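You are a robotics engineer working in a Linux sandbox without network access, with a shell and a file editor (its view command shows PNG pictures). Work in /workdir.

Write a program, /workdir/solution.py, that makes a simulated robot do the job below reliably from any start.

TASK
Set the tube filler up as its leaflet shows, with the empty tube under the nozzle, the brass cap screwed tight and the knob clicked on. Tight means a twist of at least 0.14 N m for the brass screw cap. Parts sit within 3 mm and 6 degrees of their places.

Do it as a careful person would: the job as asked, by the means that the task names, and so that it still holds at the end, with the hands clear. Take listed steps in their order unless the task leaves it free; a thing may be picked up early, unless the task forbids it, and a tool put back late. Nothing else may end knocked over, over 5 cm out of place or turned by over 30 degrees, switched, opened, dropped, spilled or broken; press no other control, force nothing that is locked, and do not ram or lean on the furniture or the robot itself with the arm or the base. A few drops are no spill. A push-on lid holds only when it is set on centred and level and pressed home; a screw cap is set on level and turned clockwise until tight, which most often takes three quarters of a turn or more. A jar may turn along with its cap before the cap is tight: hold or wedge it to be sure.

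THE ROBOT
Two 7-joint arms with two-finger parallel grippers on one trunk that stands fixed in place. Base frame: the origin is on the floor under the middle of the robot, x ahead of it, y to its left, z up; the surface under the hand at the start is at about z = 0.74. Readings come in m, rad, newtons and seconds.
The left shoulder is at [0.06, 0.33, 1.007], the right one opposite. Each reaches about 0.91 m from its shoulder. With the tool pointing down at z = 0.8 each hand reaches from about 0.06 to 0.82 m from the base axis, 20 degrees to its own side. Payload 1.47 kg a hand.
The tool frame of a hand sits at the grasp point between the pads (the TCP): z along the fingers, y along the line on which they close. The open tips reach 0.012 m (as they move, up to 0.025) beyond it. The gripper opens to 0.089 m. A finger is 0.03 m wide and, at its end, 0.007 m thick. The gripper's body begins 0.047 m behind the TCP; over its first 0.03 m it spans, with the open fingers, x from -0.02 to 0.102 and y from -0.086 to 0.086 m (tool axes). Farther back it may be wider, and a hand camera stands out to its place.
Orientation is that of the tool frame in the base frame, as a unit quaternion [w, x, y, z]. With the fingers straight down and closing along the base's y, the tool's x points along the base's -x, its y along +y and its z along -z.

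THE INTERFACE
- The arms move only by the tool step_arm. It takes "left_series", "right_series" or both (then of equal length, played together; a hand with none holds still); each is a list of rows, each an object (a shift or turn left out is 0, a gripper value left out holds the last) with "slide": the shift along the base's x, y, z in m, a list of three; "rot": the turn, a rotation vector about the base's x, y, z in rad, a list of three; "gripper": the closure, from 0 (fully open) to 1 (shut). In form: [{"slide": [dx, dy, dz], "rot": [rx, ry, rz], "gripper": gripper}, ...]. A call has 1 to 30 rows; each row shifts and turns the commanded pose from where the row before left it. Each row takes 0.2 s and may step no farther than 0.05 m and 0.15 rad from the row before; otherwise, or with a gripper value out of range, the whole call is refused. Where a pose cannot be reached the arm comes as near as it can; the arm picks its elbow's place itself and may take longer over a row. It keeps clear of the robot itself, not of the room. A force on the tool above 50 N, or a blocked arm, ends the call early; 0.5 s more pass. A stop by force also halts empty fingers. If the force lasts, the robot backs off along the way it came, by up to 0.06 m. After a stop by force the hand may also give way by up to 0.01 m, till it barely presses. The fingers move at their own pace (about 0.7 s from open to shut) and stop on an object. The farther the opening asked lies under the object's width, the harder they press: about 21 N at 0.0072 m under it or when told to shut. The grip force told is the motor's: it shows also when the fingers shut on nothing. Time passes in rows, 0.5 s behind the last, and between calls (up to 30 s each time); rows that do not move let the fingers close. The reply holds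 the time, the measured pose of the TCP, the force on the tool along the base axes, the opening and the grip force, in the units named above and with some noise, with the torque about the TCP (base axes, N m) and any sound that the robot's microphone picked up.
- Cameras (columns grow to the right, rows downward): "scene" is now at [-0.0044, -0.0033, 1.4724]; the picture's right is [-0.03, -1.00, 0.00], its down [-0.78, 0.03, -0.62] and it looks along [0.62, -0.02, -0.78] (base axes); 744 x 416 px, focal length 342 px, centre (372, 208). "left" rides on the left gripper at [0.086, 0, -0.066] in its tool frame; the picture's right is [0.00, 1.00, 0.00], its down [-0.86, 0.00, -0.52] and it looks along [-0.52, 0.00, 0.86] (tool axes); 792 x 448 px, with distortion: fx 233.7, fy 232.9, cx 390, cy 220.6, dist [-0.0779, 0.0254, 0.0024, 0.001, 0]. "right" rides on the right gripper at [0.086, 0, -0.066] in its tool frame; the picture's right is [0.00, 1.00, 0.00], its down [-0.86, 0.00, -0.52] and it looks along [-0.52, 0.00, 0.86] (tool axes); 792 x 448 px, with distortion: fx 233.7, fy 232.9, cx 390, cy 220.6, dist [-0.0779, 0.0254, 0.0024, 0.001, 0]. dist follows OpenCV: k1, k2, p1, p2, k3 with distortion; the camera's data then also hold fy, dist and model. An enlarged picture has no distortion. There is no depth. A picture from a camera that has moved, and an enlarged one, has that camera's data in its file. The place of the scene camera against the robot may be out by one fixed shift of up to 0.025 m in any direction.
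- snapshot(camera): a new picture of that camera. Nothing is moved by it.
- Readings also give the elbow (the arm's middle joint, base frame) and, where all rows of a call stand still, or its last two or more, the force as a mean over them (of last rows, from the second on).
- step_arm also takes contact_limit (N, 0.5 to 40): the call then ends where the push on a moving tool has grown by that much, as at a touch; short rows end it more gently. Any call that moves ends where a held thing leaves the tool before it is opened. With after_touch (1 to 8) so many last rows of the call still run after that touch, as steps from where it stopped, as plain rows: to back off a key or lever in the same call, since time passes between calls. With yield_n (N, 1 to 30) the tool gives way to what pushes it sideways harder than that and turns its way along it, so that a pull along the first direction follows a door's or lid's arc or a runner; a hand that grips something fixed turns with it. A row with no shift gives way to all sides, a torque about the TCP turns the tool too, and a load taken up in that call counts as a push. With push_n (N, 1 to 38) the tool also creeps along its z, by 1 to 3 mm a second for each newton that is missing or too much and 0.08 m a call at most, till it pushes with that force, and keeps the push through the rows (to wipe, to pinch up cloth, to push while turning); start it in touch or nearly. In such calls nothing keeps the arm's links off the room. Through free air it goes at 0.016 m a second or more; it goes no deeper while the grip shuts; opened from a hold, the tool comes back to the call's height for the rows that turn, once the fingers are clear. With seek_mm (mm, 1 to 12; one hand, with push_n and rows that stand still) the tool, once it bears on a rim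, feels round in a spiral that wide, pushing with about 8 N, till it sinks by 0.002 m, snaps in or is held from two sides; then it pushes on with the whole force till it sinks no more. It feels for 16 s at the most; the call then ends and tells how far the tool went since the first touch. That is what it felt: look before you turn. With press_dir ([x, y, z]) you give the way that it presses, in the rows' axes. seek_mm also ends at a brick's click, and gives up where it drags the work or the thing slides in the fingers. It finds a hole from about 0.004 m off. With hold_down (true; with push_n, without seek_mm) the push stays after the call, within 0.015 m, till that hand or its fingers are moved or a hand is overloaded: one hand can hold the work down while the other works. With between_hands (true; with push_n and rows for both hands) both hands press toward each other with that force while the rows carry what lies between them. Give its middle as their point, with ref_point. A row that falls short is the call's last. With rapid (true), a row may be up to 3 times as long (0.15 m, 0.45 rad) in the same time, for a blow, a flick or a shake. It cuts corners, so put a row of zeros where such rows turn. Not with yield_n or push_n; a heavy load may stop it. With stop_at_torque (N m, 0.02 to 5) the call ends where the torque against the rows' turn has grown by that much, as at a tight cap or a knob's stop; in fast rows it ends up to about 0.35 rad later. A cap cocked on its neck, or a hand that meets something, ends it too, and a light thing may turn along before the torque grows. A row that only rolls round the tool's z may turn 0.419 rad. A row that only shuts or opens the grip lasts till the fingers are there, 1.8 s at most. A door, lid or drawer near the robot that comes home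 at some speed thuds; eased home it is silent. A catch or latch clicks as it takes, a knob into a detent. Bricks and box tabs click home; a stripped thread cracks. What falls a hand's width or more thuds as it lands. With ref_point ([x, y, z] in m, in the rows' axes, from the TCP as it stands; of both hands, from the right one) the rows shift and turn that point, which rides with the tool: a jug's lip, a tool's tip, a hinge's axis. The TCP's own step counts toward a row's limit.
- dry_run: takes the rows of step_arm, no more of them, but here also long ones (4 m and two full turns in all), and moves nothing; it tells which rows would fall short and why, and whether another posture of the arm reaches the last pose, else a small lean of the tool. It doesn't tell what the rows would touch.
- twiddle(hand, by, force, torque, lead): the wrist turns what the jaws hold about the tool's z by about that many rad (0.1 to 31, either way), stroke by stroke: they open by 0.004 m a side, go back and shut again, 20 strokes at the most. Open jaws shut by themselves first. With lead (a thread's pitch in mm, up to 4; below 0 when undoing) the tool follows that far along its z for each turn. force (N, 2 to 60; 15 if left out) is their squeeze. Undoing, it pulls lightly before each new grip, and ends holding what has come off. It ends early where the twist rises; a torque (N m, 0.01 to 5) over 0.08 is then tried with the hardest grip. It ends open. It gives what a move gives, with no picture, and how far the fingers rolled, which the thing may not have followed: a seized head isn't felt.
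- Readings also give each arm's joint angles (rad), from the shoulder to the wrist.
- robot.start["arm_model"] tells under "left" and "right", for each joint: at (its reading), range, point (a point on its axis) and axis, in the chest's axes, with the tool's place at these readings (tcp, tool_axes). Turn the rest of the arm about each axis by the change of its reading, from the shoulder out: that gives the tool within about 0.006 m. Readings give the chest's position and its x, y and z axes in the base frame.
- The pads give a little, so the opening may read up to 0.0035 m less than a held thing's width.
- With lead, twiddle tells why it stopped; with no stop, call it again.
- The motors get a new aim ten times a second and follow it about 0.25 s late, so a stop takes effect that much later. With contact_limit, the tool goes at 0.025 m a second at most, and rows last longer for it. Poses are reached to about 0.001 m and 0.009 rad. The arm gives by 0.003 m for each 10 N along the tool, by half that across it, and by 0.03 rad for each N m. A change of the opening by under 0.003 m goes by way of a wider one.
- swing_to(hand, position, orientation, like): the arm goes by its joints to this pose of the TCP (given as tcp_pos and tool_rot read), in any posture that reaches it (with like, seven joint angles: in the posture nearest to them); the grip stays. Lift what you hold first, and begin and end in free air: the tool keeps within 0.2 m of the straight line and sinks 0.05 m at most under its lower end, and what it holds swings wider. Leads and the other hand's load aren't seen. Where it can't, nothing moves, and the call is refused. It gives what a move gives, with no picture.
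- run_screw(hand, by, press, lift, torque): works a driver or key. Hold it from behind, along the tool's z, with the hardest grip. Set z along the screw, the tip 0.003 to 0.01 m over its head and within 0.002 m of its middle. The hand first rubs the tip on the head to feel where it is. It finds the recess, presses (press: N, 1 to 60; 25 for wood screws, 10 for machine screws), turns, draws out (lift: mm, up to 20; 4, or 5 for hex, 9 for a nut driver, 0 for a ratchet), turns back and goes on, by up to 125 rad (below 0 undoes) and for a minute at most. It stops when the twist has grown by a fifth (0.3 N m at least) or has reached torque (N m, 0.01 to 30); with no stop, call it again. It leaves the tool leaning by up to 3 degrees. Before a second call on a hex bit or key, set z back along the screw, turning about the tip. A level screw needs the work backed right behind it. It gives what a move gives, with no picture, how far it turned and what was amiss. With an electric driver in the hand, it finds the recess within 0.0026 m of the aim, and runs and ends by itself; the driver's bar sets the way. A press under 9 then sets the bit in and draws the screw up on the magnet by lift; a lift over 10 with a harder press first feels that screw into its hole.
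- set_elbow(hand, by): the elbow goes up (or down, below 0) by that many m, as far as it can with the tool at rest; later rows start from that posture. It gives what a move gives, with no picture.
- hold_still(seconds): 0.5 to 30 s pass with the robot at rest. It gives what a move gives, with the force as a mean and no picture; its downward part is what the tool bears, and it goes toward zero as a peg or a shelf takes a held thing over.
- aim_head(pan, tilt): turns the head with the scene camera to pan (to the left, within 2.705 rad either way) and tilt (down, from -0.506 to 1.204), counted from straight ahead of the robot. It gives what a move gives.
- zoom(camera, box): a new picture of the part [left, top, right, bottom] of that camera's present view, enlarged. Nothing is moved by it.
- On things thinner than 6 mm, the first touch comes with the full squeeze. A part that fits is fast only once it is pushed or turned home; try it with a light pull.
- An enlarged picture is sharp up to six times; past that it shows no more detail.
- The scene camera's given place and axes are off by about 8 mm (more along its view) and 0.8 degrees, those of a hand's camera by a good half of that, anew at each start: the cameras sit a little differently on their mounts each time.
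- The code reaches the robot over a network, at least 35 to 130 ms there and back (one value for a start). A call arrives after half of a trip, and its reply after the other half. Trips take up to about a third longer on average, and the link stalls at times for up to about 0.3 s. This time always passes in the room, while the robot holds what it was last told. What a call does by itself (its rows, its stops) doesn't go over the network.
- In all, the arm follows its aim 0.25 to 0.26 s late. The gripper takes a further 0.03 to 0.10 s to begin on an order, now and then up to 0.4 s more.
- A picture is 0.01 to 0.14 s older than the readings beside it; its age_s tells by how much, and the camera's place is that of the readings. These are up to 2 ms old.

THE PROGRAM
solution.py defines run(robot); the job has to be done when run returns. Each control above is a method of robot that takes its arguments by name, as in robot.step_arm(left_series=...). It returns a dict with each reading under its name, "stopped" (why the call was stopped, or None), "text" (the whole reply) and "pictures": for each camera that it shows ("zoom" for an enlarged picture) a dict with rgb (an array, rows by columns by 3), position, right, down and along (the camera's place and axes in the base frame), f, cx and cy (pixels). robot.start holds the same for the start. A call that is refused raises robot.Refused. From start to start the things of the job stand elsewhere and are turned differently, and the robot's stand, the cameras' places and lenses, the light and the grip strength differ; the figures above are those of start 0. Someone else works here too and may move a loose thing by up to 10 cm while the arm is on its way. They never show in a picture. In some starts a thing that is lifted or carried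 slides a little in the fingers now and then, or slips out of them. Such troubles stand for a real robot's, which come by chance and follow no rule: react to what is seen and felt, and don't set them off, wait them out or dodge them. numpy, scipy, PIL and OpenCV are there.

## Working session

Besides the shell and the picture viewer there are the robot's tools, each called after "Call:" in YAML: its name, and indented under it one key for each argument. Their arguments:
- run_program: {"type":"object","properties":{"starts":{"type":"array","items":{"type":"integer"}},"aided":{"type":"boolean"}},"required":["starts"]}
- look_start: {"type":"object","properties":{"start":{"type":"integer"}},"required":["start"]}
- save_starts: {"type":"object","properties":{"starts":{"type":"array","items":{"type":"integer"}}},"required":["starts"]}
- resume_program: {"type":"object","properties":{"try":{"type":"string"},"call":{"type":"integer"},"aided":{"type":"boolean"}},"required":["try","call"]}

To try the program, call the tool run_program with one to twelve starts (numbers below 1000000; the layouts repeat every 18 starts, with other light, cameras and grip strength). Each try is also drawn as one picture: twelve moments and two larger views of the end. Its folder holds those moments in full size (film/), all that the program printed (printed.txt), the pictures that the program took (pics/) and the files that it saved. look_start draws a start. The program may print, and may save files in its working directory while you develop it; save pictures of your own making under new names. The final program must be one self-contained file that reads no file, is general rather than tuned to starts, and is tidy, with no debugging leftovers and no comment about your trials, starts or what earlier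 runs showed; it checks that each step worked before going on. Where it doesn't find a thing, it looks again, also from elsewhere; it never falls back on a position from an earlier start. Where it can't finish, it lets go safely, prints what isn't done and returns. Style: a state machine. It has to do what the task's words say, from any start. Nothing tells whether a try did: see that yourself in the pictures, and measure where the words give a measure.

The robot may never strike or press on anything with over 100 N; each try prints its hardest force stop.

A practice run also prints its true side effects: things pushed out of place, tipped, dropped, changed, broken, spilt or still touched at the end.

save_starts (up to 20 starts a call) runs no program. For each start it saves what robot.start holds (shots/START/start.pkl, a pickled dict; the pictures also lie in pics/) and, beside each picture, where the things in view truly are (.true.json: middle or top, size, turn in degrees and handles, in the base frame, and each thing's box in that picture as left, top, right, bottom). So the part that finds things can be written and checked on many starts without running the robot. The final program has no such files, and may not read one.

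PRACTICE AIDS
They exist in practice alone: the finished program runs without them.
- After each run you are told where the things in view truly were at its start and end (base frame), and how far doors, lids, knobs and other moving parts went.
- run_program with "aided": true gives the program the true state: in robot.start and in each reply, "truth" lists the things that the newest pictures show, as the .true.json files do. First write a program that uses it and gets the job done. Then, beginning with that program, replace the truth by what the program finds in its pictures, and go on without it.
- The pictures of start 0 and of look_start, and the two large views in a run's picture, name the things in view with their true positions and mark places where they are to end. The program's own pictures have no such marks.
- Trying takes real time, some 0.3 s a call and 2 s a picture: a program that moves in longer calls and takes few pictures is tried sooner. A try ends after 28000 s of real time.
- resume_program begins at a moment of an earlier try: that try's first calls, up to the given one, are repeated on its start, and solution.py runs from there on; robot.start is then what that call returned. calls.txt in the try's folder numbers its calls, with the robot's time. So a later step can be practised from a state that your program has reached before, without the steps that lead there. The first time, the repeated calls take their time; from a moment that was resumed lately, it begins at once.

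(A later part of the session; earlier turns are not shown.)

```bash
cd /workdir && sed -n 1,42p src/b_vision.py; cat src/c_motion.py
```

```text
# ---------------------------------------------------------------- seeing

def disc(size):
    return cv2.getStructuringElement(cv2.MORPH_ELLIPSE, (size, size))


class View:
    """An enlarged picture with its camera's pose. mount corrects that pose (shift and turn)."""

    def __init__(self, picture, pose, mount, blockers=()):
        self.rgb = picture["rgb"]
        self.f = picture["f"]
        self.centre = np.array([picture["cx"], picture["cy"]]) - 0.5
        self.given = pose
        self.blockers = list(blockers)
        self.cache = {}
        self.remount(mount)

    def remount(self, mount):
        self.eye, self.R = compose(self.given, (mount[:3], turn(mount[3:])))

    def project(self, points):
        v = (points - self.eye) @ self.R
        return v[..., :2] / np.maximum(v[..., 2:], 1e-3) * self.f + self.centre

    def on_plane(self, uv, z):
        rays = np.c_[(uv - self.centre) / self.f, np.ones(len(uv))] @ self.R.T
        return self.eye + rays * (z - self.eye[2]) / np.minimum(rays[:, 2:], -1e-3)

    def pixel_size(self, point):
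        return max(float((point - self.eye) @ self.R[:, 2]), 0.02) / self.f

    def shows(self, uv):
        h, w = self.rgb.shape[:2]
        return np.all((uv > 3) & (uv < (w - 4, h - 4)), axis=-1)

    def blocked(self, points, blockers=()):
        """Which points are out of the picture, or behind the hand or these (solids, pose)."""
        out = ~self.shows(self.project(points))
        for solids, pose in self.blockers + list(blockers):
            if not out.all():


# ---------------------------------------------------------------- moving

STEP, TURN_STEP = 0.03, 0.11


class Trouble(Exception):
    """A step did not go as planned."""


class Kinematics:
    """The joints of one arm, to tell which poses it reaches with its elbow up."""

    def __init__(self, model, chest):
        self.at, self.range = np.array(model["at"]), np.array(model["range"])
        self.points = placed(np.array(model["point"]), chest)
        self.axes = unit(model["axis"]) @ chest[1].T
        axes = Rotation.from_matrix(np.array(model["tool_axes"]).T).as_matrix()
        self.tool = compose(chest, (np.array(model["tcp"]), axes))
        self.shoulder = self.points[0]

    def chain(self, q):
        """The tool's pose, and each joint's place and axis."""
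        pose, points, axes = (np.zeros(3), np.eye(3)), [], []
        for point, axis, angle in zip(self.points, self.axes, q - self.at):
            R = turn(axis * angle)
            points.append(pose[0] + pose[1] @ point)
            axes.append(pose[1] @ axis)
            pose = compose(pose, (point - R @ point, R))
        return compose(pose, self.tool), np.array(points), np.array(axes)

    def forearm(self, q):
        """Points along the forearm; none where there are no joint angles."""
        return () if q is None else np.linspace(*self.chain(q)[1][[5, 3]], 5)[:4]

    def solve_near(self, pose, q, free=(0, 1, 2, 3, 4, 5, 6)):
        """Joint angles near q for this tool pose, with the elbow not stretched; or None."""
        if length(pose[0] - WRIST * pose[1][:, 2] - self.shoulder) > 0.74:
            return None
        q, free = q.copy(), list(free)
        for _ in range(30):
            (p, R), points, axes = self.chain(q)
            miss = np.r_[pose[0] - p, 0.3 * rotvec(pose[1] @ R.T)]
            if length(miss) < 2e-4:
                return q if q[3] > 0.6 else None
            J = np.c_[np.cross(axes, p - points), 0.3 * axes][free].T
            step = J.T @ np.linalg.solve(J @ J.T + 2e-4 * np.eye(6), miss)
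            q[free] += step * min(1, 0.5 / np.abs(step).max())
        return None

    def solve(self, pose):
        """Joint angles for this tool pose, well within their ranges and not across the chest; or None."""
        out = pose[0] - 0.17 * pose[1][:, 2] - self.shoulder
        bearing = np.arctan2(out[1], out[0])
        if bearing * np.sign(self.shoulder[1]) < -1.1:
            return None
        q = np.array([self.axes[0, 2] * bearing, 0.3, 0, 1.5, 0, 1.2, 0])
        (_, R), _, axes = self.chain(q)
        x, y, z, w = Rotation.from_matrix(R.T @ pose[1]).as_quat()
        q[6] = np.sign(axes[6] @ R[:, 2]) * wrap(2 * np.arctan2(z, w))
        q = self.solve_near(pose, q, free=(0, 1, 3, 4, 5, 6))
        if q is None:
            return None
        q[[4, 6]] = wrap(q[[4, 6]])
        inside = np.all((q > self.range[:, 0] + 0.25) & (q < self.range[:, 1] - 0.25))
        return q if inside and q[3] > 0.65 and q[5] > 0.25 else None


def line(a, b):
    """A straight path: it gives the tool's pose for t from 0 to 1."""
    return lambda t: between(a, b, t)


def strides(poses, step, turn_step):
    """How many steps it is from each pose to the next."""
    return [1e-9 + max(length(b[0] - a[0]) / step, length(rotvec(b[1] @ a[1].T)) / turn_step)
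            for a, b in zip(poses, poses[1:])]


def paces(path, step, turn_step):
    """Into how many even steps a path has to be cut."""
    return int(np.ceil(8 * max(strides([path(t) for t in np.linspace(0, 1, 9)], step, turn_step))))


def stations(path):
    """Poses along a path, close enough together to check the room on it."""
    return [path(t) for t in np.linspace(0, 1, paces(path, 0.02, 0.2) + 1)]


def through(poses):
    """A path through these poses at an even pace."""
    marks = np.cumsum([0] + strides(poses, STEP, TURN_STEP))

    def path(t):
        at = np.interp(t * marks[-1], marks, np.arange(len(poses)))
        i = min(int(at), len(poses) - 2)
        return between(poses[i], poses[i + 1], at - i)

    return path


class Body:
    """The robot's arms and cameras, with the latest readings."""

    def __init__(self, robot):
        self.robot = robot
        self.readings = robot.start
        chest = np.array(robot.start["chest position"]), np.array(robot.start["chest axes"]).T
        self.arms = {hand: Kinematics(robot.start["arm_model"][hand], chest) for hand in SIDE}
        self.lenses = dict(robot.start["pictures"])
        self.mounts = {camera: np.zeros(6) for camera in self.lenses}
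        self.carried = {}
        self.heard = ""
        self.settled = False

    def call(self, name, **arguments):
        try:
            reply = getattr(self.robot, name)(**arguments)
        except self.robot.Refused as reason:
            raise Trouble(f"{name} was refused: {reason}") from None
        if "left_tcp_pos" in reply:
            self.readings = reply
            self.heard += str(reply.get("heard", ""))
            self.settled = name == "hold_still"
            for hand, part in list(self.carried.items()):
                if not self.grips(hand, part):
                    del self.carried[hand]
                    raise Trouble(f"the {part.name} slipped out of the {hand} hand")
        return reply

    def rest(self):
        if not self.settled:
            self.call("hold_still", seconds=0.5)

    def pose(self, hand):
        w, x, y, z = self.readings[hand + "_tool_rot"]
        return np.array(self.readings[hand + "_tcp_pos"]), Rotation.from_quat([x, y, z, w]).as_matrix()

    def gap(self, hand):
        return self.readings[hand + "_finger_gap"]

    def grips(self, hand, part):
        return -4.5 * MM < self.gap(hand) - part.width < 3 * MM

    def squeezes(self, hand):
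        return self.readings[hand + "_grasp_force"] > 2

    def clicked(self):
        return "snap" in self.heard or "click" in self.heard

    def joints(self, hand):
        return np.array(self.readings[hand + "_joint angles"])

    def weight(self, hand):
        """What the hand bears, in N."""
        return -self.call("hold_still", seconds=3.0)[hand + "_mean force"][2]

    def rows(self, hand, rows, **options):
        """Plays the rows; returns why they were stopped, or None."""
        for i in range(0, len(rows), 30):
            stopped = self.call("step_arm", **{hand + "_series": rows[i:i + 30]}, **options)["stopped"]
            if stopped:
                return stopped
        return None

    def grip(self, hand, gap):
        self.carried.pop(hand, None)
        self.rows(hand, [{"gripper": float(np.clip(1 - gap / FULL_GAP, 0, 1))}])

    def follow(self, hand, path, step=STEP, **options):
        n = paces(path, step, TURN_STEP)
        t = np.r_[0.3, np.arange(1, n + 1) - 0.15, n] / n if n > 2 else np.arange(1, n + 1) / n
        poses = [self.pose(hand)] + [path(s) for s in t]
        return self.rows(hand, [{"slide": (b[0] - a[0]).tolist(), "rot": rotvec(b[1] @ a[1].T).tolist()}
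                                for a, b in zip(poses, poses[1:])], **options)

    def glide(self, hand, goal, step=STEP, **options):
        return self.follow(hand, line(self.pose(hand), goal), step, **options)

    def feel(self, hand, goal, limit):
        """Goes slowly toward the goal; tells whether a touch of this force came first."""
        return "force" in (self.glide(hand, goal, 0.004, contact_limit=limit) or "")

    def miss(self, hand, goal):
        p, R = self.pose(hand)
        return max(length(goal[0] - p), 0.08 * length(rotvec(goal[1] @ R.T)))

    def move(self, hand, goal):
        """Glides through free air to the goal, and makes sure of being there."""
        for _ in range(4):
            if self.miss(hand, goal) < 4 * MM:
                return
            self.expect_free(hand, self.glide(hand, goal))
        raise Trouble(f"the {hand} hand does not reach its aim")

    def travel(self, hand, paths, room):
        """Follows the paths; by feel where they leave little room."""
        caution = {"contact_limit": 4} if room < 0.012 else {}
        for path in paths:
            if self.miss(hand, path(1)) > 2 * MM:
                self.expect_free(hand, self.follow(hand, path, **caution))
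                if self.miss(hand, path(1)) > 0.03:
                    raise Trouble(f"the {hand} hand fell short on its way")
                self.move(hand, path(1))

    @staticmethod
    def expect_free(hand, stopped):
        if stopped and "held thing" not in stopped:
            raise Trouble(f"the {hand} hand was {stopped}")

    def swing(self, hand, goal):
        """Goes to the goal by the joints, which brings the arm into its elbow-up posture."""
        x, y, z, w = Rotation.from_matrix(goal[1]).as_quat()
        self.call("swing_to", hand=hand, position=goal[0].tolist(), orientation=[w, x, y, z],
                  like=self.arms[hand].solve(goal).tolist())
        self.move(hand, goal)

    def aim_head(self, pan, tilt):
        self.call("aim_head", pan=pan, tilt=tilt)
        self.rest()
        self.lenses["scene"] = self.call("snapshot", camera="scene")["pictures"]["scene"]

    def camera_pose(self, camera, picture):
        if camera in SIDE:
            return compose(self.pose(camera), HAND_CAMERA)
        axes = np.array([picture[k] for k in ("right", "down", "along")]).T
        return np.array(picture["position"]), Rotation.from_matrix(axes).as_matrix()

    def framing(self, camera, points, margin):
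        """The part of the camera's view that takes in these points, with a margin round them."""
        lens = self.lenses[camera]
        size = np.array(lens["rgb"].shape[1::-1])
        points = np.vstack([np.asarray(points) + margin * np.array(d) for d in product((-1, 1), (-1, 1), (0,))])
        uv = View(lens, self.camera_pose(camera, lens), self.mounts[camera]).project(points)
        low, high = np.clip(uv.min(0), 0, size), np.clip(uv.max(0), 0, size)
        half = size * max(((high - low) / size).max(), 1 / 6) / 2
        middle = np.clip((low + high) / 2, half, size - half)
        return np.round(np.r_[middle - half, middle + half]).astype(int).tolist()

    def look(self, camera, points, margin=0.0):
        """An enlarged picture of these points."""
        if camera in SIDE:
            self.rest()
        return self.zoom(camera, self.framing(camera, points, margin))

    def zoom(self, camera, box):
        picture = self.call("zoom", camera=camera, box=box)["pictures"]["zoom"]
        blockers = [(fingers(self.gap(camera)) + HAND_BODY, self.pose(camera))] if camera in SIDE else []
        return View(picture, self.camera_pose(camera, picture), self.mounts[camera], blockers)
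```

```bash
cd /workdir && cat src/d_plan.py
```

```text
# ---------------------------------------------------------------- planning

@dataclass
class Grasp:
    """held is the part's pose in the tool frame, and taken what that was when the fingers closed;
    opening is the gap between the fingers beforehand, and lifted the tool's pose once the part is clear."""
    hand: str
    tool: tuple
    held: tuple
    opening: float
    merit: float
    kind: tuple = ()
    taken: tuple = ()
    lifted: tuple = ()


@dataclass
class Push:
    """The shut fingers go from the tool pose first to last, which moves the part at spot by shift."""
    hand: str
    first: tuple
    last: tuple
    spot: np.ndarray
    shift: np.ndarray
    merit: float


def holding(part, yaw, pitch, grip, bite, aside=0.0):
    """The tool's pose in the part's frame; yaw and pitch count from a grip straight from above."""
    R = spin(yaw) @ turn([0, pitch, 0]) @ DOWN
    return UP * grip - R @ [aside, 0, finger_reach(part.width) - bite], R


def pinched(part, held):
    """The point of a held part that lies between the finger tips, in the tool frame."""
    points = placed(part.grips[:, None] * UP, held)
    return min(points, key=lambda point: length(point - UP * (finger_reach(part.width) - 6 * MM)))


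def bearings(part, pose, lean):
    """The (yaw, pitch) of the grips that lean by so much (above 0: the camera is on the high side)."""
    up, tilt = pose[1][2], tilt_of(pose)
    first = np.arctan2(up[1], up[0]) if np.sin(tilt) > 0.02 else -yaw_of(pose[1])
    for yaw in first + np.arange(0, 2 * np.pi, np.pi / 12) if part.round else (np.pi / 2, -np.pi / 2):
        if not part.round or abs(np.sin(yaw - first) * np.sin(tilt)) < 0.55:
            yield yaw, wrap(np.arctan2(np.sin(tilt) * np.cos(yaw - first), np.cos(tilt)) + lean)


def backed_off(tool):
    return shifted(tool, -tool[1][:, 2] * 0.05 + UP * 0.02)


def lean_cost(lean):
    return 14 * abs(lean) + 8 * lean ** 2


def posture_cost(q):
    return 4 * max(abs(q[6]) - 2.2, 0) + 4 * max(abs(q[4]) - 2.2, 0) + 5 * max(1.0 - q[3], 0) + 8 * max(0.6 - q[5], 0)


UNMAPPED = np.vstack([lattice((0.3, 1.0), (MAPPED_WIDTH, 1.0), 0.025) * (1, side, 0) + UP * (TABLE_Z + 0.16)
                      for side in SIDE.values()])


class Room:
    """Where the things stand, and how much room that leaves for a hand."""

    def __init__(self, body):
        self.body = body
        self.where = {}
        self.clutter = np.zeros((0, 3))

    def seat(self, part):
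        return shifted(self.where[BASE], UP * part.seat)

    def blockers(self, without=None):
        return [(thing.solids, pose) for thing, pose in self.where.items() if thing is not without]

    def cloud(self, without=None, near=None):
        """Points on all that a hand has to keep clear of; the bench beyond the map counts as filled."""
        things = [placed(thing.skin, pose) for thing, pose in self.where.items() if thing is not without]
        points = np.vstack([UNMAPPED, self.clutter, placed(BOLT_HEADS, self.where[BASE]), *things])
        return points if near is None else points[np.linalg.norm(points - near, axis=1) < 0.36]

    def above_table(self, tool, gap):
        """How far the finger tips, and the rest of the hand, are from the table."""
        return [(np.vstack([b.corners for b in blocks]) @ tool[1][2]).min() + tool[0][2] - TABLE_Z
                for blocks in (fingers(gap), HAND_BODY + CAMERA_BODY)]

    def clearance(self, cloud, tool, gap, forearm=()):
        """The least distance of the hand from the cloud, up to 3 cm; -1 where it would meet the table."""
        tips, rest = self.above_table(tool, gap)
        if tips < 1.2 * MM or rest < 8 * MM:
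            return -1
        x, y, z = tool[1].T @ (cloud - tool[0]).T
        near = (x > -0.09) & (x < 0.15) & (abs(y) < 0.12) & (z < 0.06)
        x, y, z, least = x[near], abs(y[near]), z[near], 0.03
        for block in fingers(gap)[:4] + HAND_BODY + CAMERA_BODY:
            low, high = block.low - least, block.high + least
            near = (z > low[2]) & (z < high[2]) & (x > low[0]) & (x < high[0]) & (y > low[1]) & (y < high[1])
            if near.any():
                least = min(least, block.distance(np.stack([x[near], y[near], z[near]], 1)).min())
        for centre in forearm:
            high = cloud[cloud[:, 2] > centre[2] - 0.09]
            least = min(least, centre[2] - TABLE_Z - 0.07, np.linalg.norm(high - centre, axis=1).min(initial=1) - 0.06)
        return least

    def leeway(self, hand, tool, cloud, load):
        """The clearance of the arm and its load (part, held) at a tool pose."""
        arm = self.body.arms[hand]
        wrist_low = tool[0][2] - WRIST * tool[1][2, 2] < TABLE_Z + 0.3
        least = self.clearance(cloud, tool, self.body.gap(hand), arm.forearm(arm.solve(tool)) if wrist_low else ())
        if load:
            part, pose = load[0], compose(tool, load[1])
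            least = min(least, part.lowest(pose) - TABLE_Z, part.distance(cloud, pose))
        return least

    def passage(self, hand, path, cloud, load):
        return min(self.leeway(hand, tool, cloud, load) for tool in stations(path))

    def lowered(self, hand, path, floor, cloud, load):
        """The path let down toward a floor as far as the things below allow, with one hump at the most."""
        poses, levels = stations(path), []
        for pose in poses:
            while pose[0][2] > floor + 0.01 and self.leeway(hand, shifted(pose, -UP * 0.015), cloud, load) > 0.025:
                pose = shifted(pose, -UP * 0.015)
            levels.append(pose[0][2])
        levels = ndimage.grey_dilation(levels, structure=-0.04 * np.maximum(abs(np.arange(-8, 9)) - 1, 0))
        levels = np.minimum(np.maximum.accumulate(levels), np.maximum.accumulate(levels[::-1])[::-1])
        return through([shifted(pose, UP * min(z - pose[0][2], 0)) for pose, z in zip(poses, levels)])

    def raised(self, hand, pose, q, level):
        """The pose lifted to a level and drawn back as far as the reach asks, with its joint angles."""
        arm = self.body.arms[hand]
        back = unit((arm.shoulder - pose[0]) * (1, 1, 0))
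        for by in np.arange(0, 0.2, 0.015):
            high = shifted(pose, UP * max(level - pose[0][2], 0) + back * by)
            joints = arm.solve_near(high, q)
            if joints is not None:
                return high, joints
        return pose, q

    def porch(self, hand, end, q, cloud, load):
        """The end of a way if the way up from it is free; else the nearest pose beside it where it is."""
        least = min(self.leeway(hand, end, cloud, load), 0.008) - 1.5 * MM
        level = max(placed(thing.skin, pose)[:, 2].max() for thing, pose in self.where.items()) + 0.06
        for far, angle in [(0, 0), *product((0.015, 0.03, 0.05, 0.08), np.arange(0, 2 * np.pi, np.pi / 4))]:
            pose = shifted(end, spin(angle)[:, 0] * far)
            if self.body.arms[hand].solve_near(pose, q) is not None:
                rise = line(pose, self.raised(hand, pose, q, level)[0])
                if (self.passage(hand, rise, cloud, load) > (0.008 if far else least)
                        and self.passage(hand, line(end, pose), cloud, load) > least):
                    return pose
        return end

    def way(self, hand, goal, load=None):
        """Paths that lead up, across and down to the goal; and the room on them.

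        A load is carried as low as the things on the bench allow."""
        arm, start, cloud = self.body.arms[hand], self.body.pose(hand), self.cloud()
        q_start, q_goal = self.body.joints(hand), arm.solve(goal)
        at_start, at_goal = (self.leeway(hand, end, cloud, load) for end in (start, goal))
        if q_goal is None or at_goal < -2 * MM:
            raise Trouble(f"the aim is out of the {hand} hand's reach")
        first, last = self.porch(hand, start, q_start, cloud, load), self.porch(hand, goal, q_goal, cloud, load)

        def room_on(path, at_end):
            least = self.passage(hand, path, cloud, load)
            return least if least < min(at_end, 0.003) - 2 * MM else least + max(0.015, 0.025 - at_end)

        def by_way_of(across):
            rise, sink = line(first, across(0)), line(across(1), last)
            least = min(room_on(rise, at_start), self.passage(hand, across, cloud, load), room_on(sink, at_goal))
            return [line(start, first), rise, across, sink, line(last, goal)], least

        paths, room = None, 0
        for level in np.arange(max(start[0][2], goal[0][2]), 1.22, 0.03):
            q_up, q_down = self.raised(hand, first, q_start, level)[1], self.raised(hand, last, q_goal, level)[1]
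            higher = by_way_of(lambda t, a=q_up, b=q_down: arm.chain(a + (b - a) * t)[0])
            if higher[1] > room + 2 * MM:
                paths, room = higher
            if room > 0.022:
                break
        if not paths:
            raise Trouble(f"there is no clear way for the {hand} hand")
        if load:
            low = by_way_of(self.lowered(hand, paths[2], min(start[0][2], goal[0][2]), cloud, load))
            if low[1] > min(room - MM, 0.02):
                paths, room = low
        return paths, room if min(at_start, at_goal) > 2 * MM else 0

    def vantage(self, hand, target, distance, yaw, lean=0.0):
        """A tool pose whose camera faces the target, leaning outward as far as the reach asks; or None."""
        arm, cloud = self.body.arms[hand], self.cloud()
        outward = np.cross(unit((target - arm.shoulder) * (1, 1, 0)), UP)
        for farther, more in product((0, 0.03, 0.06, 0.1, 0.15), (0, 0.15, 0.3, 0.45, 0.6)):
            R = turn(outward * (lean + more)) @ spin(yaw) @ DOWN
            tool = target - R @ (HAND_CAMERA[1][:, 2] * (distance + farther) + HAND_CAMERA[0]), R
            q = arm.solve(tool)
            if q is not None and all(self.clearance(cloud, tool, gap, arm.forearm(q)) > 0.02
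                                     for gap in (FULL_GAP, FULL_GAP / 2, 0)):
                return tool
        return None

    def outlooks(self, points, distance, without=None):
        """Up to two (hand, tool pose) for near and unhidden views of these points from different sides."""
        target, found = points.mean(0), []
        for hand, yaw in product(SIDE, np.arange(0, 2 * np.pi, np.pi / 4)):
            tool = self.vantage(hand, target, distance, yaw)
            if tool is not None:
                eye = compose(tool, HAND_CAMERA)[0]
                behind = np.any([hidden(points, eye, *blocker, 0) for blocker in self.blockers(without)], axis=0)
                cost = behind.mean() + 3 * length(eye - target) + 0.2 * length(tool[0] - self.body.arms[hand].shoulder)
                found.append((cost, hand, tool, unit(eye - target)))
        if not found:
            return []
        first = min(found, key=lambda f: f[0])
        second = min(found, key=lambda f: f[0] - min(angle_between(f[3], first[3]), 0.95) + 0.1 * (f[1] != first[1]))
        return [first[1:3], second[1:3]][:1 + (second is not first)]

    def approach(self, hand, part, relative, cloud):
        """The grasp at this tool pose in the part's frame, if the hand gets there."""
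        arm, tool = self.body.arms[hand], compose(self.where[part], relative)
        over = backed_off(tool)
        if self.above_table(tool, part.width)[0] < 1.2 * MM:
            return None
        options = []
        for spare in (0.018, 0.009, 0.005):
            room = min(self.clearance(cloud, between(tool, over, t), part.width + spare) for t in (0, 0.3, 0.6, 1))
            options += [(room, spare)] * bool(room > 1.2 * MM)
            if room > 0.012 or spare < 0.01 and not -MM < room <= 1.2 * MM:
                break
        if not options:
            return None
        room, spare = max(options, key=lambda o: min(o[0], 0.012) + 0.25 * o[1])
        q = arm.solve(tool)
        high = None if q is None else arm.solve(over)
        if high is None or np.abs(high - q).max() > 0.9:
            return None
        if self.clearance(cloud, tool, part.width, arm.forearm(q)) < MM:
            return None
        merit = ((min(room, 0.012) + 0.25 * spare) / MM - lean_cost(angle_between(tool[1][:, 2], -UP))
                 - posture_cost(q) - posture_cost(high) - 0.5 * abs(abs(q[6]) - 1.4)
                 - 3 * length(tool[0] - arm.shoulder))
        return Grasp(hand, tool, invert(relative), part.width + spare, merit)

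    def grasps(self, part, lean, grips):
        """The grasps of the part where it is that lean by so much, at these heights on it."""
        pose = self.where[part]
        cloud = self.cloud(part, pose[0])
        for (yaw, pitch), hand, grip in product(bearings(part, pose, lean), SIDE, grips):
            if self.body.arms[hand].solve(compose(pose, holding(part, yaw, pitch, grip, 0))) is None:
                continue
            asides = (0, 8 * MM, -8 * MM) if abs(np.sin(pitch)) + abs(lean) > 0.1 else (0,)
            for bite, aside in product(part.bites, asides):
                relative = holding(part, yaw, pitch, grip, bite, aside)
                palm = HAND_BODY[0].distance(placed(part.skin, invert(relative))).min()
                grasp = self.approach(hand, part, relative, cloud) if palm > 4 * MM else None
                if grasp:
                    grasp.merit += 0.9 * bite / MM - 0.15 * abs(aside) / MM
                    grasp.kind = hand, round(pitch, 2), grip, bite, aside, 0 if part.round else yaw
                    yield grasp

    def placing(self, hand, part, held, goal, drop, any_turn):
        """The best (merit, pose of the part) for lowering it by drop onto the goal; or None."""
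        arm, cloud = self.body.arms[hand], self.cloud(part, goal[0])
        across = compose(goal, invert(held))[1][:, 1]
        square = yaw_of(self.where[BASE][1]) - np.arctan2(across[1], across[0]) if any_turn else 0
        middle, best = part.middle(goal), None
        for angle in square + np.arange(0, 2 * np.pi, np.pi / 12 if any_turn else np.pi):
            pose = middle + spin(angle) @ (goal[0] - middle), spin(angle) @ goal[1]
            tool = compose(pose, invert(held))
            room = min(self.clearance(cloud, tool, part.width) + 0.5 * MM,
                       self.clearance(cloud, tool, part.width + 0.012))
            q = arm.solve(tool) if room > 1.2 * MM else None
            high = None if q is None else arm.solve(shifted(tool, UP * drop))
            if high is None or np.abs(high - q).max() > 0.9:
                continue
            room = min(room, self.clearance(cloud, shifted(tool, UP * drop / 2), part.width + 0.012),
                       self.clearance(cloud, backed_off(tool), part.width + 0.012, arm.forearm(q)))
            eye = compose(tool, HAND_CAMERA)[0] + UP * drop
            unseen = hidden(placed(part.core, pose) + UP * drop, eye, POSTS, self.where[BASE], 3 * MM).mean()
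            merit = (min(room, 0.008) / MM - lean_cost(angle_between(tool[1][:, 2], -UP)) - posture_cost(q)
                     - posture_cost(high) - 0.4 * abs(q[6] - self.body.joints(hand)[6]) - 12 * unseen)
            if room > 1.2 * MM and (best is None or merit > best[0]):
                best = merit, pose
        return best

    def fitting(self, hand, part, held):
        """The best (merit, pose of the part) for fitting it as it is held; or None."""
        if angle_between(held[1][:, 2], -UP) > 1.3:
            return None
        return self.placing(hand, part, held, self.seat(part), part.entry - part.seat + HOVER, part.round)

    def staging(self, hand, part, held, tilts):
        """The best (merit, pose of the part) for resting it on a free spot, at the least of these tilts; or None."""
        spots = lattice((0.38, 0.58), (-0.3, 0.45), 0.04)
        cloud = self.cloud(part)[::3, :2]
        free = np.array([np.linalg.norm(cloud - spot[:2], axis=1).min() for spot in spots])
        appeal = np.minimum(free, 0.14) - 0.3 * np.linalg.norm(spots - (0.46, 0.12 * SIDE[hand], 0), axis=1)
        hinge = unit(held[1][1] * (1, 1, 0))
        for tilt in tilts:
            found = []
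            for i, sign in product(np.argsort(-appeal)[:9:4], (1, -1) if np.sin(tilt) > 0.1 else (1,)):
                goal = shifted(part.resting(turn(hinge * sign * tilt), TABLE_Z), spots[i])
                tool = compose(goal, invert(held))
                if free[i] > part.radius + 0.04 and tool[1][2, 2] < -0.15:
                    found.append(self.placing(hand, part, held, goal, 0.03, True))
            if any(found):
                merit, pose = max(filter(None, found), key=lambda f: f[0])
                return merit - 40 * tilt, pose
        return None

    def plan(self, part, failed, to_fit=True):
        """The best grasp for fitting the part, else for resting it more upright or more in the open; or None.

        failed lists the tool's rotations in grasps that did not work."""
        tilt = tilt_of(self.where[part])
        tilts = part.rests[part.rests < tilt + 0.9]
        leans = sorted(np.r_[-0.55, np.arange(-0.45, 1.4, 0.15)].round(2), key=abs)
        grasps = lru_cache(lambda lean, grips: sorted(self.grasps(part, lean, grips), key=lambda g: -g.merit))
        usual, others = tuple(part.grips[:1]), tuple(part.grips[1:])
        aims = [(lambda g: self.fitting(g.hand, part, g.held), usual, 0.16 + tilt / 2)] * to_fit + [
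            (lambda g: self.staging(g.hand, part, g.held, tilts), grips, 0.16 + tilt) for grips in (usual, others)]
        for onward, grips, slack in aims:
            best, outcomes, limit = (-np.inf, None), {}, np.inf
            for lean in leans:
                if abs(lean) > limit or best[0] > 17 + 0.9 * part.bites[0] / MM:
                    break
                for grasp in grasps(lean, grips):
                    merit = grasp.merit - 6 * sum(max(1 - length(rotvec(grasp.tool[1].T @ R)), 0) for R in failed)
                    if merit + 8 > best[0] and grasp.kind not in outcomes:
                        outcomes[grasp.kind] = onward(grasp)
                    if outcomes.get(grasp.kind) and merit + outcomes[grasp.kind][0] > best[0]:
                        best, limit = (merit + outcomes[grasp.kind][0], grasp), min(limit, abs(lean) + slack)
            if best[1]:
                return best[1]
        return None

    def finger_room(self, part, pose, cloud):
        """The most room that the hand has round the part at this pose, coming from about straight above."""
        return max(self.clearance(cloud, compose(pose, holding(part, yaw, pitch, grip, part.bites[-1])),
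                                  part.width + 0.009)
                   for lean in (0, 0.6) for yaw, pitch in list(bearings(part, pose, lean))[::2]
                   for grip in part.grips[::2])

    def slides(self, part):
        """For each way in which the part can slide more into the open: (merit, shift), the best first."""
        pose = self.where[part]
        cloud, skin, axis = self.cloud(part, pose[0]), placed(part.skin, pose), pose[1][:, 2]
        tree, rolls = cKDTree(cloud), length(axis[:2]) > 0.5
        heading = np.arctan2(axis[1], axis[0]) if rolls else yaw_of(pose[1])
        along_walls = yaw_of(self.where[BASE][1]) - heading + np.arange(4) * np.pi / 2

        def jam(shift):
            return np.array([part.holds(self.clutter - shift, pose, 0).sum()] + [
                thing.holds(skin + shift, at, -2 * MM).sum() for thing, at in self.where.items() if thing is not part])

        def openness(shift):
            near = cloud[np.linalg.norm(cloud - pose[0] - shift, axis=1) < 0.25]
            return (1.5 * np.clip(self.finger_room(part, shifted(pose, shift), near), -0.004, 0.012)
                    + 0.3 * min(tree.query(skin + shift)[0].min(), 0.025)) / MM

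        found, jammed, open_now = [], jam(0), openness(0)
        for angle in np.r_[np.arange(0, 2 * np.pi, np.pi / 12), along_walls]:
            options = []
            for far in (0.005, 0.01, 0.015, *np.arange(0.02, 0.16, 0.01)):
                shift = spin(heading + angle)[:, 0] * far
                if np.any(jam(shift) > jammed + 3) or skin[:, 0].min() + shift[0] < WORK_AREA[0][0] + 0.08:
                    break
                gain = openness(shift) - max(open_now, 0)
                options.append((gain - 40 * abs(far - 0.03) - 14 * rolls * abs(np.sin(angle)), shift))
                if gain > 25:
                    break
            found += sorted(options, key=lambda o: -o[0])[:1]
        return sorted(found, key=lambda f: -f[0])

    def pushes(self, part, shift):
        """(merit, hand, first and last tool pose) for each way to push the part by this shift with shut fingers."""
        pose, ahead = self.where[part], unit(shift)
        cloud, skin, across = self.cloud(part, pose[0]), placed(part.skin, pose), np.cross(UP, ahead)
        middle = part.middle(pose) * (1, 1, 0) + UP * part.lowest(pose)
        back = ((middle - skin) @ ahead).max()
        leans = [0 * UP] + [by * axis for axis in (ahead, across) for by in (0.15, -0.15, 0.35, -0.35, 0.55, -0.55)]
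        for quarter, lean, height, aside in product(range(4), leans, (5, 10, 15), range(-20, 21, 4)):
            R = turn(lean) @ spin(np.arctan2(ahead[1], ahead[0]) + quarter * np.pi / 2) @ DOWN
            behind = back + (0.016 if quarter % 2 else 0.019)
            first = middle - ahead * behind + (UP * height + across * aside) * MM - R[:, 2] * finger_reach(0), R
            if min(self.clearance(points, first, 0) for points in (cloud, skin)) < 1.5 * MM:
                continue
            touch = next((by for by in np.arange(0, behind, 3 * MM)
                          if self.clearance(skin, shifted(first, ahead * by), 0) < -MM), None)
            if touch is None:
                continue
            last = shifted(first, ahead * touch + shift)
            way = stations(through([backed_off(first), first, last, backed_off(last)])) + [first, last]
            room = min(self.clearance(cloud, tool, 0) for tool in way)
            for hand in SIDE if room > MM else ():
                joints = [self.body.arms[hand].solve(tool) for tool in (backed_off(first), first, last)]
                if all(q is not None for q in joints) and np.ptp(joints, axis=0).max() < 0.9:
                    cost = lean_cost(length(lean)) + max(map(posture_cost, joints)) + 0.3 * (height + abs(aside))
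                    yield min(room, 0.006) / MM - cost, hand, first, last

    def plan_push(self, part, tried):
        """The best push that brings the part into the open, unlike those tried from the same spot; or None."""
        best = None
        for gain, shift in self.slides(part):
            gain -= 12 * sum(length(push.spot - self.where[part][0]) < 0.02 and unit(push.shift) @ unit(shift) > 0.85
                             for push in tried)
            if not best or gain + 5 > best.merit:
                for merit, hand, first, last in self.pushes(part, shift):
                    if not best or gain + merit > best.merit:
                        best = Push(hand, first, last, self.where[part][0], shift, gain + merit)
        return best

    def neighbours(self, part, among):
        """Those of these things that stand within a finger's room of the part, the nearest first."""
        tree = cKDTree(placed(part.skin, self.where[part]))
        gaps = {thing: tree.query(placed(thing.skin, self.where[thing]))[0].min()
                for thing in among if thing in self.where and thing is not part}
        return sorted((thing for thing in gaps if gaps[thing] < 0.04), key=gaps.get)

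    def cap_grasps(self):
        """The best pair of grasps: a nearly level one to hold the barrel, and one from above to turn the cap."""
        yaws, pairs = np.arange(0, 2 * np.pi, np.pi / 12), []
        for holder, turner in (("left", "right"), ("right", "left")):
            near = self.cloud(BARREL, self.where[BARREL][0])
            holds = [self.approach(holder, BARREL, holding(BARREL, yaw, 0.1 - np.pi / 2, 30 * MM, 11 * MM), near)
                     for yaw in yaws]
            holds = [g for g in holds if g and g.tool[1][0, 2] > -0.1 and g.tool[1][1, 2] * SIDE[holder] < -0.3]
            near = self.cloud(CAP, self.where[CAP][0])
            turns = [self.approach(turner, CAP, holding(CAP, yaw, 0, CAP.grips[0], CAP.bites[0]), near) for yaw in yaws]
            if holds and any(turns):
                pairs.append([max(filter(None, grasps), key=lambda g: g.merit) for grasps in (holds, turns)])
        return max(pairs, key=lambda pair: pair[0].merit + pair[1].merit, default=None)
```

```bash
cd /workdir && sed -n 1,400p src/e_job.py
```

```text
# ---------------------------------------------------------------- the job

SEEN = 0.38
CLEARLY_SEEN = 0.52
GOOD_PUSH = 8
MAX_SETBACKS = 12


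def parked(hand):
    return np.array([0.28, 0.52 * SIDE[hand], 1.02]), spin(SIDE[hand] * np.pi / 2) @ DOWN


def overlap(a, pose_a, b, pose_b):
    """Whether a good share of thing a would be inside thing b."""
    return b.holds(placed(a.core, pose_a), pose_b, 3 * MM).mean() > 0.3


def clashes(thing, pose, others):
    return any(overlap(thing, pose, *other) or overlap(*other, thing, pose)
               for other in others if other[0] not in (thing, BATTENS))


class Job:
    """The state machine. Each state is a method that returns the next state, or None at the end."""

    def __init__(self, robot):
        self.body = Body(robot)
        self.room = Room(self.body)
        self.calibrated = {}
        self.bench_box = None
        self.earlier_view = None
        self.earlier_places = {}
        self.last_view = None
        self.fitted = []
        self.upset = set()
        self.cap_turned = 0.0
        self.cap_tight = False
        self.knob_clicked = False
        self.part = None
        self.in_the_way = None
        self.leads = None
        self.pushes = []
        self.grasp = None
        self.goal = None
        self.failed_grasps = []
        self.failed_state = None
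        self.setbacks = Counter()

    def run(self):
        state = self.find_base
        while state:
            try:
                state = state()
            except Trouble as trouble:
                print(f"{state.__name__}: {trouble}")
                self.failed_state = state
                self.setbacks[self.part] += 1
                state = self.recover if self.setbacks[self.part] < MAX_SETBACKS else self.give_up

    # ---- states: getting ready

    def find_base(self):
        for hand in SIDE:
            self.body.swing(hand, parked(hand))
        for pan, tilt in ((0, 0.92), (0.35, 0.92), (-0.35, 0.92), (0, 0.7), (0, 1.1)):
            self.body.aim_head(pan, tilt)
            corners = list(product((0.25, 0.88), (-0.42, 0.48), (TABLE_Z, TABLE_Z + 0.06)))
            self.bench_box = self.body.framing("scene", corners, 0)
            view = self.overview()
            found = search(view, BASE, BASE.stances(TABLE_Z, [0]), WORK_AREA, keep=2)
            if found and found[0][0] > 0.35:
                self.room.where[BASE] = found[0][1]
                self.locate(view, [RACK, *PARTS])
                return self.calibrate
        raise Trouble("the filler's base is not to be seen")

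    def calibrate(self):
        """Finds how the cameras sit on their mounts, from pictures of the base."""
        body, room = self.body, self.room
        for hand in SIDE:
            if hand not in self.calibrated:
                self.calibrated[hand] = self.calibrate_hand(hand)
        left, right = self.calibrated.values()
        if length(left[0] - right[0]) > 1.5 * MM:
            self.calibrated = {}
            raise Trouble("the hand cameras disagree on the base's place")
        base = room.where[BASE] = (left[0] + right[0]) / 2, right[1]
        view = self.overview()
        found = search(view, BASE, [(UP * TABLE_Z, base[1])], around(base[0], 0.07), keep=1)
        if not found or found[0][0] < 0.3:
            raise Trouble("the head camera does not show the base")
        body.mounts["scene"][:3] += (base[0] - found[0][1][0]) @ view.R
        view.remount(body.mounts["scene"])
        self.locate(view, [RACK, *PARTS])
        if YOKE in room.where:
            room.where[BATTENS] = shifted(room.where[YOKE], -UP * YOKE_STAND)
        self.earlier_view, self.earlier_places = view, dict(room.where)
        return self.choose

    # ---- states: finding and taking a part

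    def choose(self):
        """Takes up the leaflet's next step."""
        if CAP in self.fitted and not self.cap_tight:
            return self.tighten
        part = self.in_the_way or next((p for p in PARTS if p not in self.fitted), None)
        if part is not self.part:
            self.part, self.failed_grasps = part, []
        return self.survey if part else self.finish

    def survey(self):
        """Looks whether the loose things still stand where they stood."""
        room, view = self.room, self.overview()
        self.locate(view, [thing for thing in (RACK, *PARTS) if thing not in (TUBE, *self.fitted, *self.upset)
                           and not self.still_there(view, thing)])
        room.clutter = clutter(view, room.where)
        if self.part not in room.where:
            return self.look_for
        if self.part in self.upset:
            return self.study
        self.earlier_view, self.earlier_places = view, dict(room.where)
        return self.examine

    def examine(self):
        """Looks from above the planned grasp whether the part stands as expected."""
        body, room, part = self.body, self.room, self.part
        believed = room.where[part]
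        grasp = self.best_grasp()
        if not grasp:
            return self.study
        body.grip(grasp.hand, grasp.opening)
        self.go(grasp.hand, backed_off(grasp.tool))
        pose = self.confirm(body.look(grasp.hand, placed(part.skin[::7], believed), 0.025), believed)
        if pose:
            room.where[part] = pose
            self.grasp = room.approach(grasp.hand, part, invert(grasp.held), room.cloud(part, pose[0]))
            return self.take if self.grasp else self.plan_grasp
        self.locate(self.overview(), [RACK if part is TUBE else part])
        if length(room.where.setdefault(part, believed)[0] - believed[0]) > 0.015:
            self.setbacks[part] += 1
            return self.examine if self.setbacks[part] < MAX_SETBACKS else self.give_up
        return self.study

    def look_for(self):
        """Takes up the next place where the missing part may lie."""
        self.room.where.pop(self.part, None)
        self.leads = self.leads or self.likely_places()
        pose = next(self.leads, None)
        if pose is None:
            self.leads = None
            self.setbacks[self.part] += MAX_SETBACKS // 3
            raise Trouble(f"the {self.part.name} is nowhere to be seen")
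        self.room.where[self.part] = pose
        return self.study

    def study(self):
        """Looks at the part from two sides, to tell how it lies."""
        body, room, part = self.body, self.room, self.part
        self.upset.add(part)
        believed, views = room.where[part], []
        points = placed(part.skin[::15], believed)
        for hand, tool in room.outlooks(points, 0.17, part):
            self.go(hand, tool)
            if body.gap(hand) < FULL_GAP - 5 * MM:
                body.grip(hand, FULL_GAP)
            views.append(body.look(hand, points, 0.035))
        pose = self.recognise(views, believed) if views else None
        if pose is None:
            return self.look_for
        room.where[part], self.leads = pose, None
        room.clutter = clutter(self.last_view, room.where)
        if self.in_place(pose) and (part is not KNOB or self.knob_clicked):
            return self.accept
        return self.plan_grasp

    def plan_grasp(self):
        room, part = self.room, self.part
        self.grasp = self.best_grasp()
        if not self.grasp:
            bulky = clutter(self.last_view, room.where, 2500)
            room.clutter = bulky[np.linalg.norm(bulky - part.middle(room.where[part]), axis=1) > 0.06]
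            self.grasp = self.best_grasp()
        return self.take if self.grasp else self.make_room

    def make_room(self):
        """Where the fingers cannot get round the part: picks a push for it, or a loose neighbour to set aside."""
        room, part = self.room, self.part
        self.setbacks[part] += 1
        if part is not self.in_the_way and self.setbacks[part] < MAX_SETBACKS:
            push = room.plan_push(part, self.pushes)
            if not push or push.merit < GOOD_PUSH:
                loose = room.neighbours(part, [p for p in PARTS if p not in self.fitted and p not in self.upset])
                self.in_the_way = next((p for p in loose if room.plan(p, [], to_fit=False)), None)
                if self.in_the_way:
                    return self.choose
            if push:
                self.pushes.append(push)
                return self.push_free
        self.setbacks[part] += 2
        raise Trouble(f"there is no way to get at the {part.name}")

    def push_free(self):
        """Pushes the part into the open with the shut fingers."""
        body, room, part, push = self.body, self.room, self.part, self.pushes[-1]
        hand, over = push.hand, backed_off(push.first)
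        body.grip(hand, 0)
        self.go(hand, over)
        if body.feel(hand, between(push.first, over, 0.4), 4) or body.feel(hand, push.first, 4):
            raise Trouble(f"something is in the way behind the {part.name}")
        body.feel(hand, push.last, 8)
        share = max(1 - body.miss(hand, push.last) / length(push.shift), 0)
        room.where[part] = shifted(room.where[part], push.shift * share)
        body.feel(hand, backed_off(shifted(body.pose(hand), -unit(push.shift) * 3 * MM)), 8)
        self.let_go(hand)
        return self.study

    def take(self):
        """Grasps the part and lifts it clear of what it stands on or in."""
        body, room, part, grasp = self.body, self.room, self.part, self.grasp
        self.failed_grasps.append(grasp.tool[1])
        self.reach_round(part, grasp)
        self.upset.add(part)
        body.grip(grasp.hand, part.width - SQUEEZE)
        body.rest()
        if not body.grips(grasp.hand, part):
            raise Trouble(f"the fingers did not close on the {part.name}")
        self.failed_grasps.pop()
        self.knob_clicked = False
        tool, pose = body.pose(grasp.hand), room.where.pop(part)
        held = compose(invert(tool), pose)
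        grasp.taken = grasp.held = shifted(held, pinched(part, held) * (0, -1, 0))
        grasp.tool = tool
        body.carried[grasp.hand] = part
        on_filler = length((pose[0] - room.where[BASE][0])[:2]) < 0.015
        rise = max(TABLE_Z + part.entry + 0.01 - pose[0][2], 0.01) if on_filler else 0.04
        grasp.lifted = room.raised(grasp.hand, tool, body.joints(grasp.hand), tool[0][2] + rise)[0]
        if not on_filler and room.passage(grasp.hand, line(tool, grasp.lifted), room.cloud(), None) < -MM:
            grasp.lifted = backed_off(tool)
        if body.feel(grasp.hand, grasp.lifted, 15):
            self.failed_grasps.append(tool[1])
            raise Trouble(f"the {part.name} does not come free")
        return self.put_aside if part is self.in_the_way else self.carry

    # ---- states: fitting a part

    def carry(self):
        """Brings the part over its place, and looks how it sits in the fingers."""
        room, part, grasp = self.room, self.part, self.grasp
        for _ in range(3):
            fitting = room.fitting(grasp.hand, part, grasp.held)
            if not fitting:
                return self.put_aside
            over = shifted(fitting[1], UP * (part.entry - part.seat + HOVER))
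            self.go(grasp.hand, compose(over, invert(grasp.held)))
            before = grasp.held
            self.goal = shifted(fitting[1], self.sight())
            if length(grasp.held[1] - before[1]) < 0.08:
                return self.insert
        raise Trouble(f"the {part.name} keeps turning in the fingers")

    def insert(self):
        """Lowers the part till it rests in its place; where it does not go in, feels round for the opening."""
        body, part, hand = self.body, self.part, self.grasp.hand
        body.heard = ""
        for radius in (1.6 * MM, 3 * MM):
            aim = self.goal
            beside = [shifted(aim, spin(k * np.pi / 3) @ (radius, 0, 0)) for k in range(6)]
            if self.probe(aim) or self.seek(radius) or any(self.probe(goal) for goal in beside):
                return self.press_on if part is KNOB else self.release
            body.feel(hand, self.tool_at(part.entry - part.seat + HOVER), 15)
            self.goal = shifted((self.room.seat(part)[0], aim[1]), self.sight())
            self.expect_level()
        self.failed_grasps.append(self.grasp.tool[1])
        raise Trouble(f"the {part.name} does not go into its place")

    def press_on(self):
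        """Makes sure of the knob: by its click, or else by the piston coming along on a light pull."""
        body, hand = self.body, self.grasp.hand
        for force in (8, 16, 25):
            if not body.clicked():
                body.rows(hand, [{}] * 8, push_n=force, press_dir=[0, 0, -1])
            if body.clicked():
                self.knob_clicked = True
            else:
                body.feel(hand, self.tool_at(0.008), 10)
                fast = body.weight(hand) > 0.7
                self.knob_clicked = self.lower() and fast
            if self.knob_clicked:
                return self.release
        raise Trouble("the knob does not click on")

    def release(self):
        """Lets go, and looks whether the part stays in its place."""
        body, room, part, hand = self.body, self.room, self.part, self.grasp.hand
        room.where[part] = self.goal
        self.let_go(hand)
        view = body.look(hand, placed(part.skin[::7], self.goal), 0.02)
        others = room.blockers(part)
        pose = settle([view], part, self.goal, [2 * MM] * 3 + [0.02, 0.02, 0.02 * (not part.round)], 2 * MM, others)
        seen = score(view, part, pose, others) > 0.3 and right_way_round(view, part, pose, others) > -0.7
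        return self.accept if seen and self.in_place(pose) else self.study

    def accept(self):
        self.room.where[self.part] = self.room.seat(self.part)
        self.fitted.append(self.part)
        self.park_both()
        return self.choose

    def put_aside(self):
        """Rests the part on a free spot, as upright as this grasp allows, or else where it was; to take it anew."""
        body, room, part, grasp = self.body, self.room, self.part, self.grasp
        staging = room.staging(grasp.hand, part, grasp.held, part.rests)
        if staging:
            self.go(grasp.hand, compose(shifted(staging[1], UP * 0.03), invert(grasp.held)))
            self.sight()
            tool = compose(staging[1], invert(grasp.held))
        else:
            self.go(grasp.hand, grasp.lifted)
            tool = grasp.tool
        body.feel(grasp.hand, shifted(tool, -UP * 0.01), 3)
        room.where[part] = compose(body.pose(grasp.hand), grasp.held)
        self.let_go(grasp.hand)
        if part is self.in_the_way:
            self.in_the_way = None
            return self.choose
        self.setbacks[part] += 1
        return self.study if self.setbacks[part] < MAX_SETBACKS else self.give_up

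    def tighten(self):
        """Screws the cap tight while the other hand keeps the barrel from turning along."""
        body, room = self.body, self.room
        self.fitted.remove(CAP)
        pair = room.cap_grasps()
        if not pair:
            raise Trouble("the hands cannot both get at the barrel and the cap")
        hold, screw = pair
        self.reach_round(BARREL, hold, look=False)
        body.grip(hold.hand, BARREL.width - SQUEEZE)
        body.rest()
        if not body.grips(hold.hand, BARREL):
            raise Trouble("the fingers did not close on the barrel")
        self.reach_round(CAP, screw, look=False)
        stops = 0
        for _ in range(7):
            reply = body.call("twiddle", hand=screw.hand, by=5.0, force=20, torque=CAP_TORQUE, lead=THREAD_PITCH_MM)
            self.cap_turned += reply["fingers rolled"]
            stops = stops + 1 if "torque asked" in (reply["stopped"] or "") else 0
            if stops == 2:
                break
        view = body.look(screw.hand, placed(CAP.skin[::7], room.where[CAP]), 0.012)
        halfway = shifted(room.where[BASE], UP * (CAP_TIGHT + CAP.seat) / 2)
        seen = settle([view], CAP, halfway, [MM, MM, 3 * MM, 0, 0, 0], 3 * MM, room.blockers(CAP))
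        sunk = room.seat(CAP)[0][2] - seen[0][2]
        room.where[CAP] = shifted(room.seat(CAP), -UP * sunk)
        fed = self.cap_turned / (2 * np.pi) * THREAD_PITCH_MM * MM
        self.cap_tight = stops == 2 and (sunk + fed) / 2 > 0.6 * (CAP.seat - CAP_TIGHT)
        if stops == 2 and not self.cap_tight:
            body.call("twiddle", hand=screw.hand, by=-self.cap_turned - 0.5, force=30, lead=-THREAD_PITCH_MM)
        for hand in (screw.hand, hold.hand):
            self.let_go(hand)
            self.park(hand)
        if not self.cap_tight:
            self.cap_turned = 0.0
            raise Trouble("the cap did not come tight on its seat")
        self.fitted.append(CAP)
        return self.choose

    # ---- states: ending

    def recover(self):
        """Gets the hands empty and clear, to go on from there."""
        if self.failed_state in (self.study, self.look_for):
            self.room.where.pop(self.part, None)
        if self.body.carried and self.failed_state not in (self.take, self.put_aside, self.recover):
            return self.put_aside
        if BASE not in self.room.where:
            return self.find_base
        self.in_the_way = None
        for hand in self.steepest_first():
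            self.clear(hand)
        return self.choose if self.part else self.calibrate

    def give_up(self):
        for hand in self.steepest_first():
            try:
                self.clear(hand)
            except Trouble as trouble:
                print(f"clearing the {hand} hand: {trouble}")
        undone = [f"fitting the {part.name}" for part in PARTS if part not in self.fitted]
        print("Not done:", ", ".join(undone + ["tightening the cap"] * (not self.cap_tight)))

    def finish(self):
        print("Done: all parts are fitted, the cap is tight and the knob is clicked on.")

    # ---- seeing things

    def overview(self):
        """A picture of the bench from the head camera, with the arms out of the way."""
```

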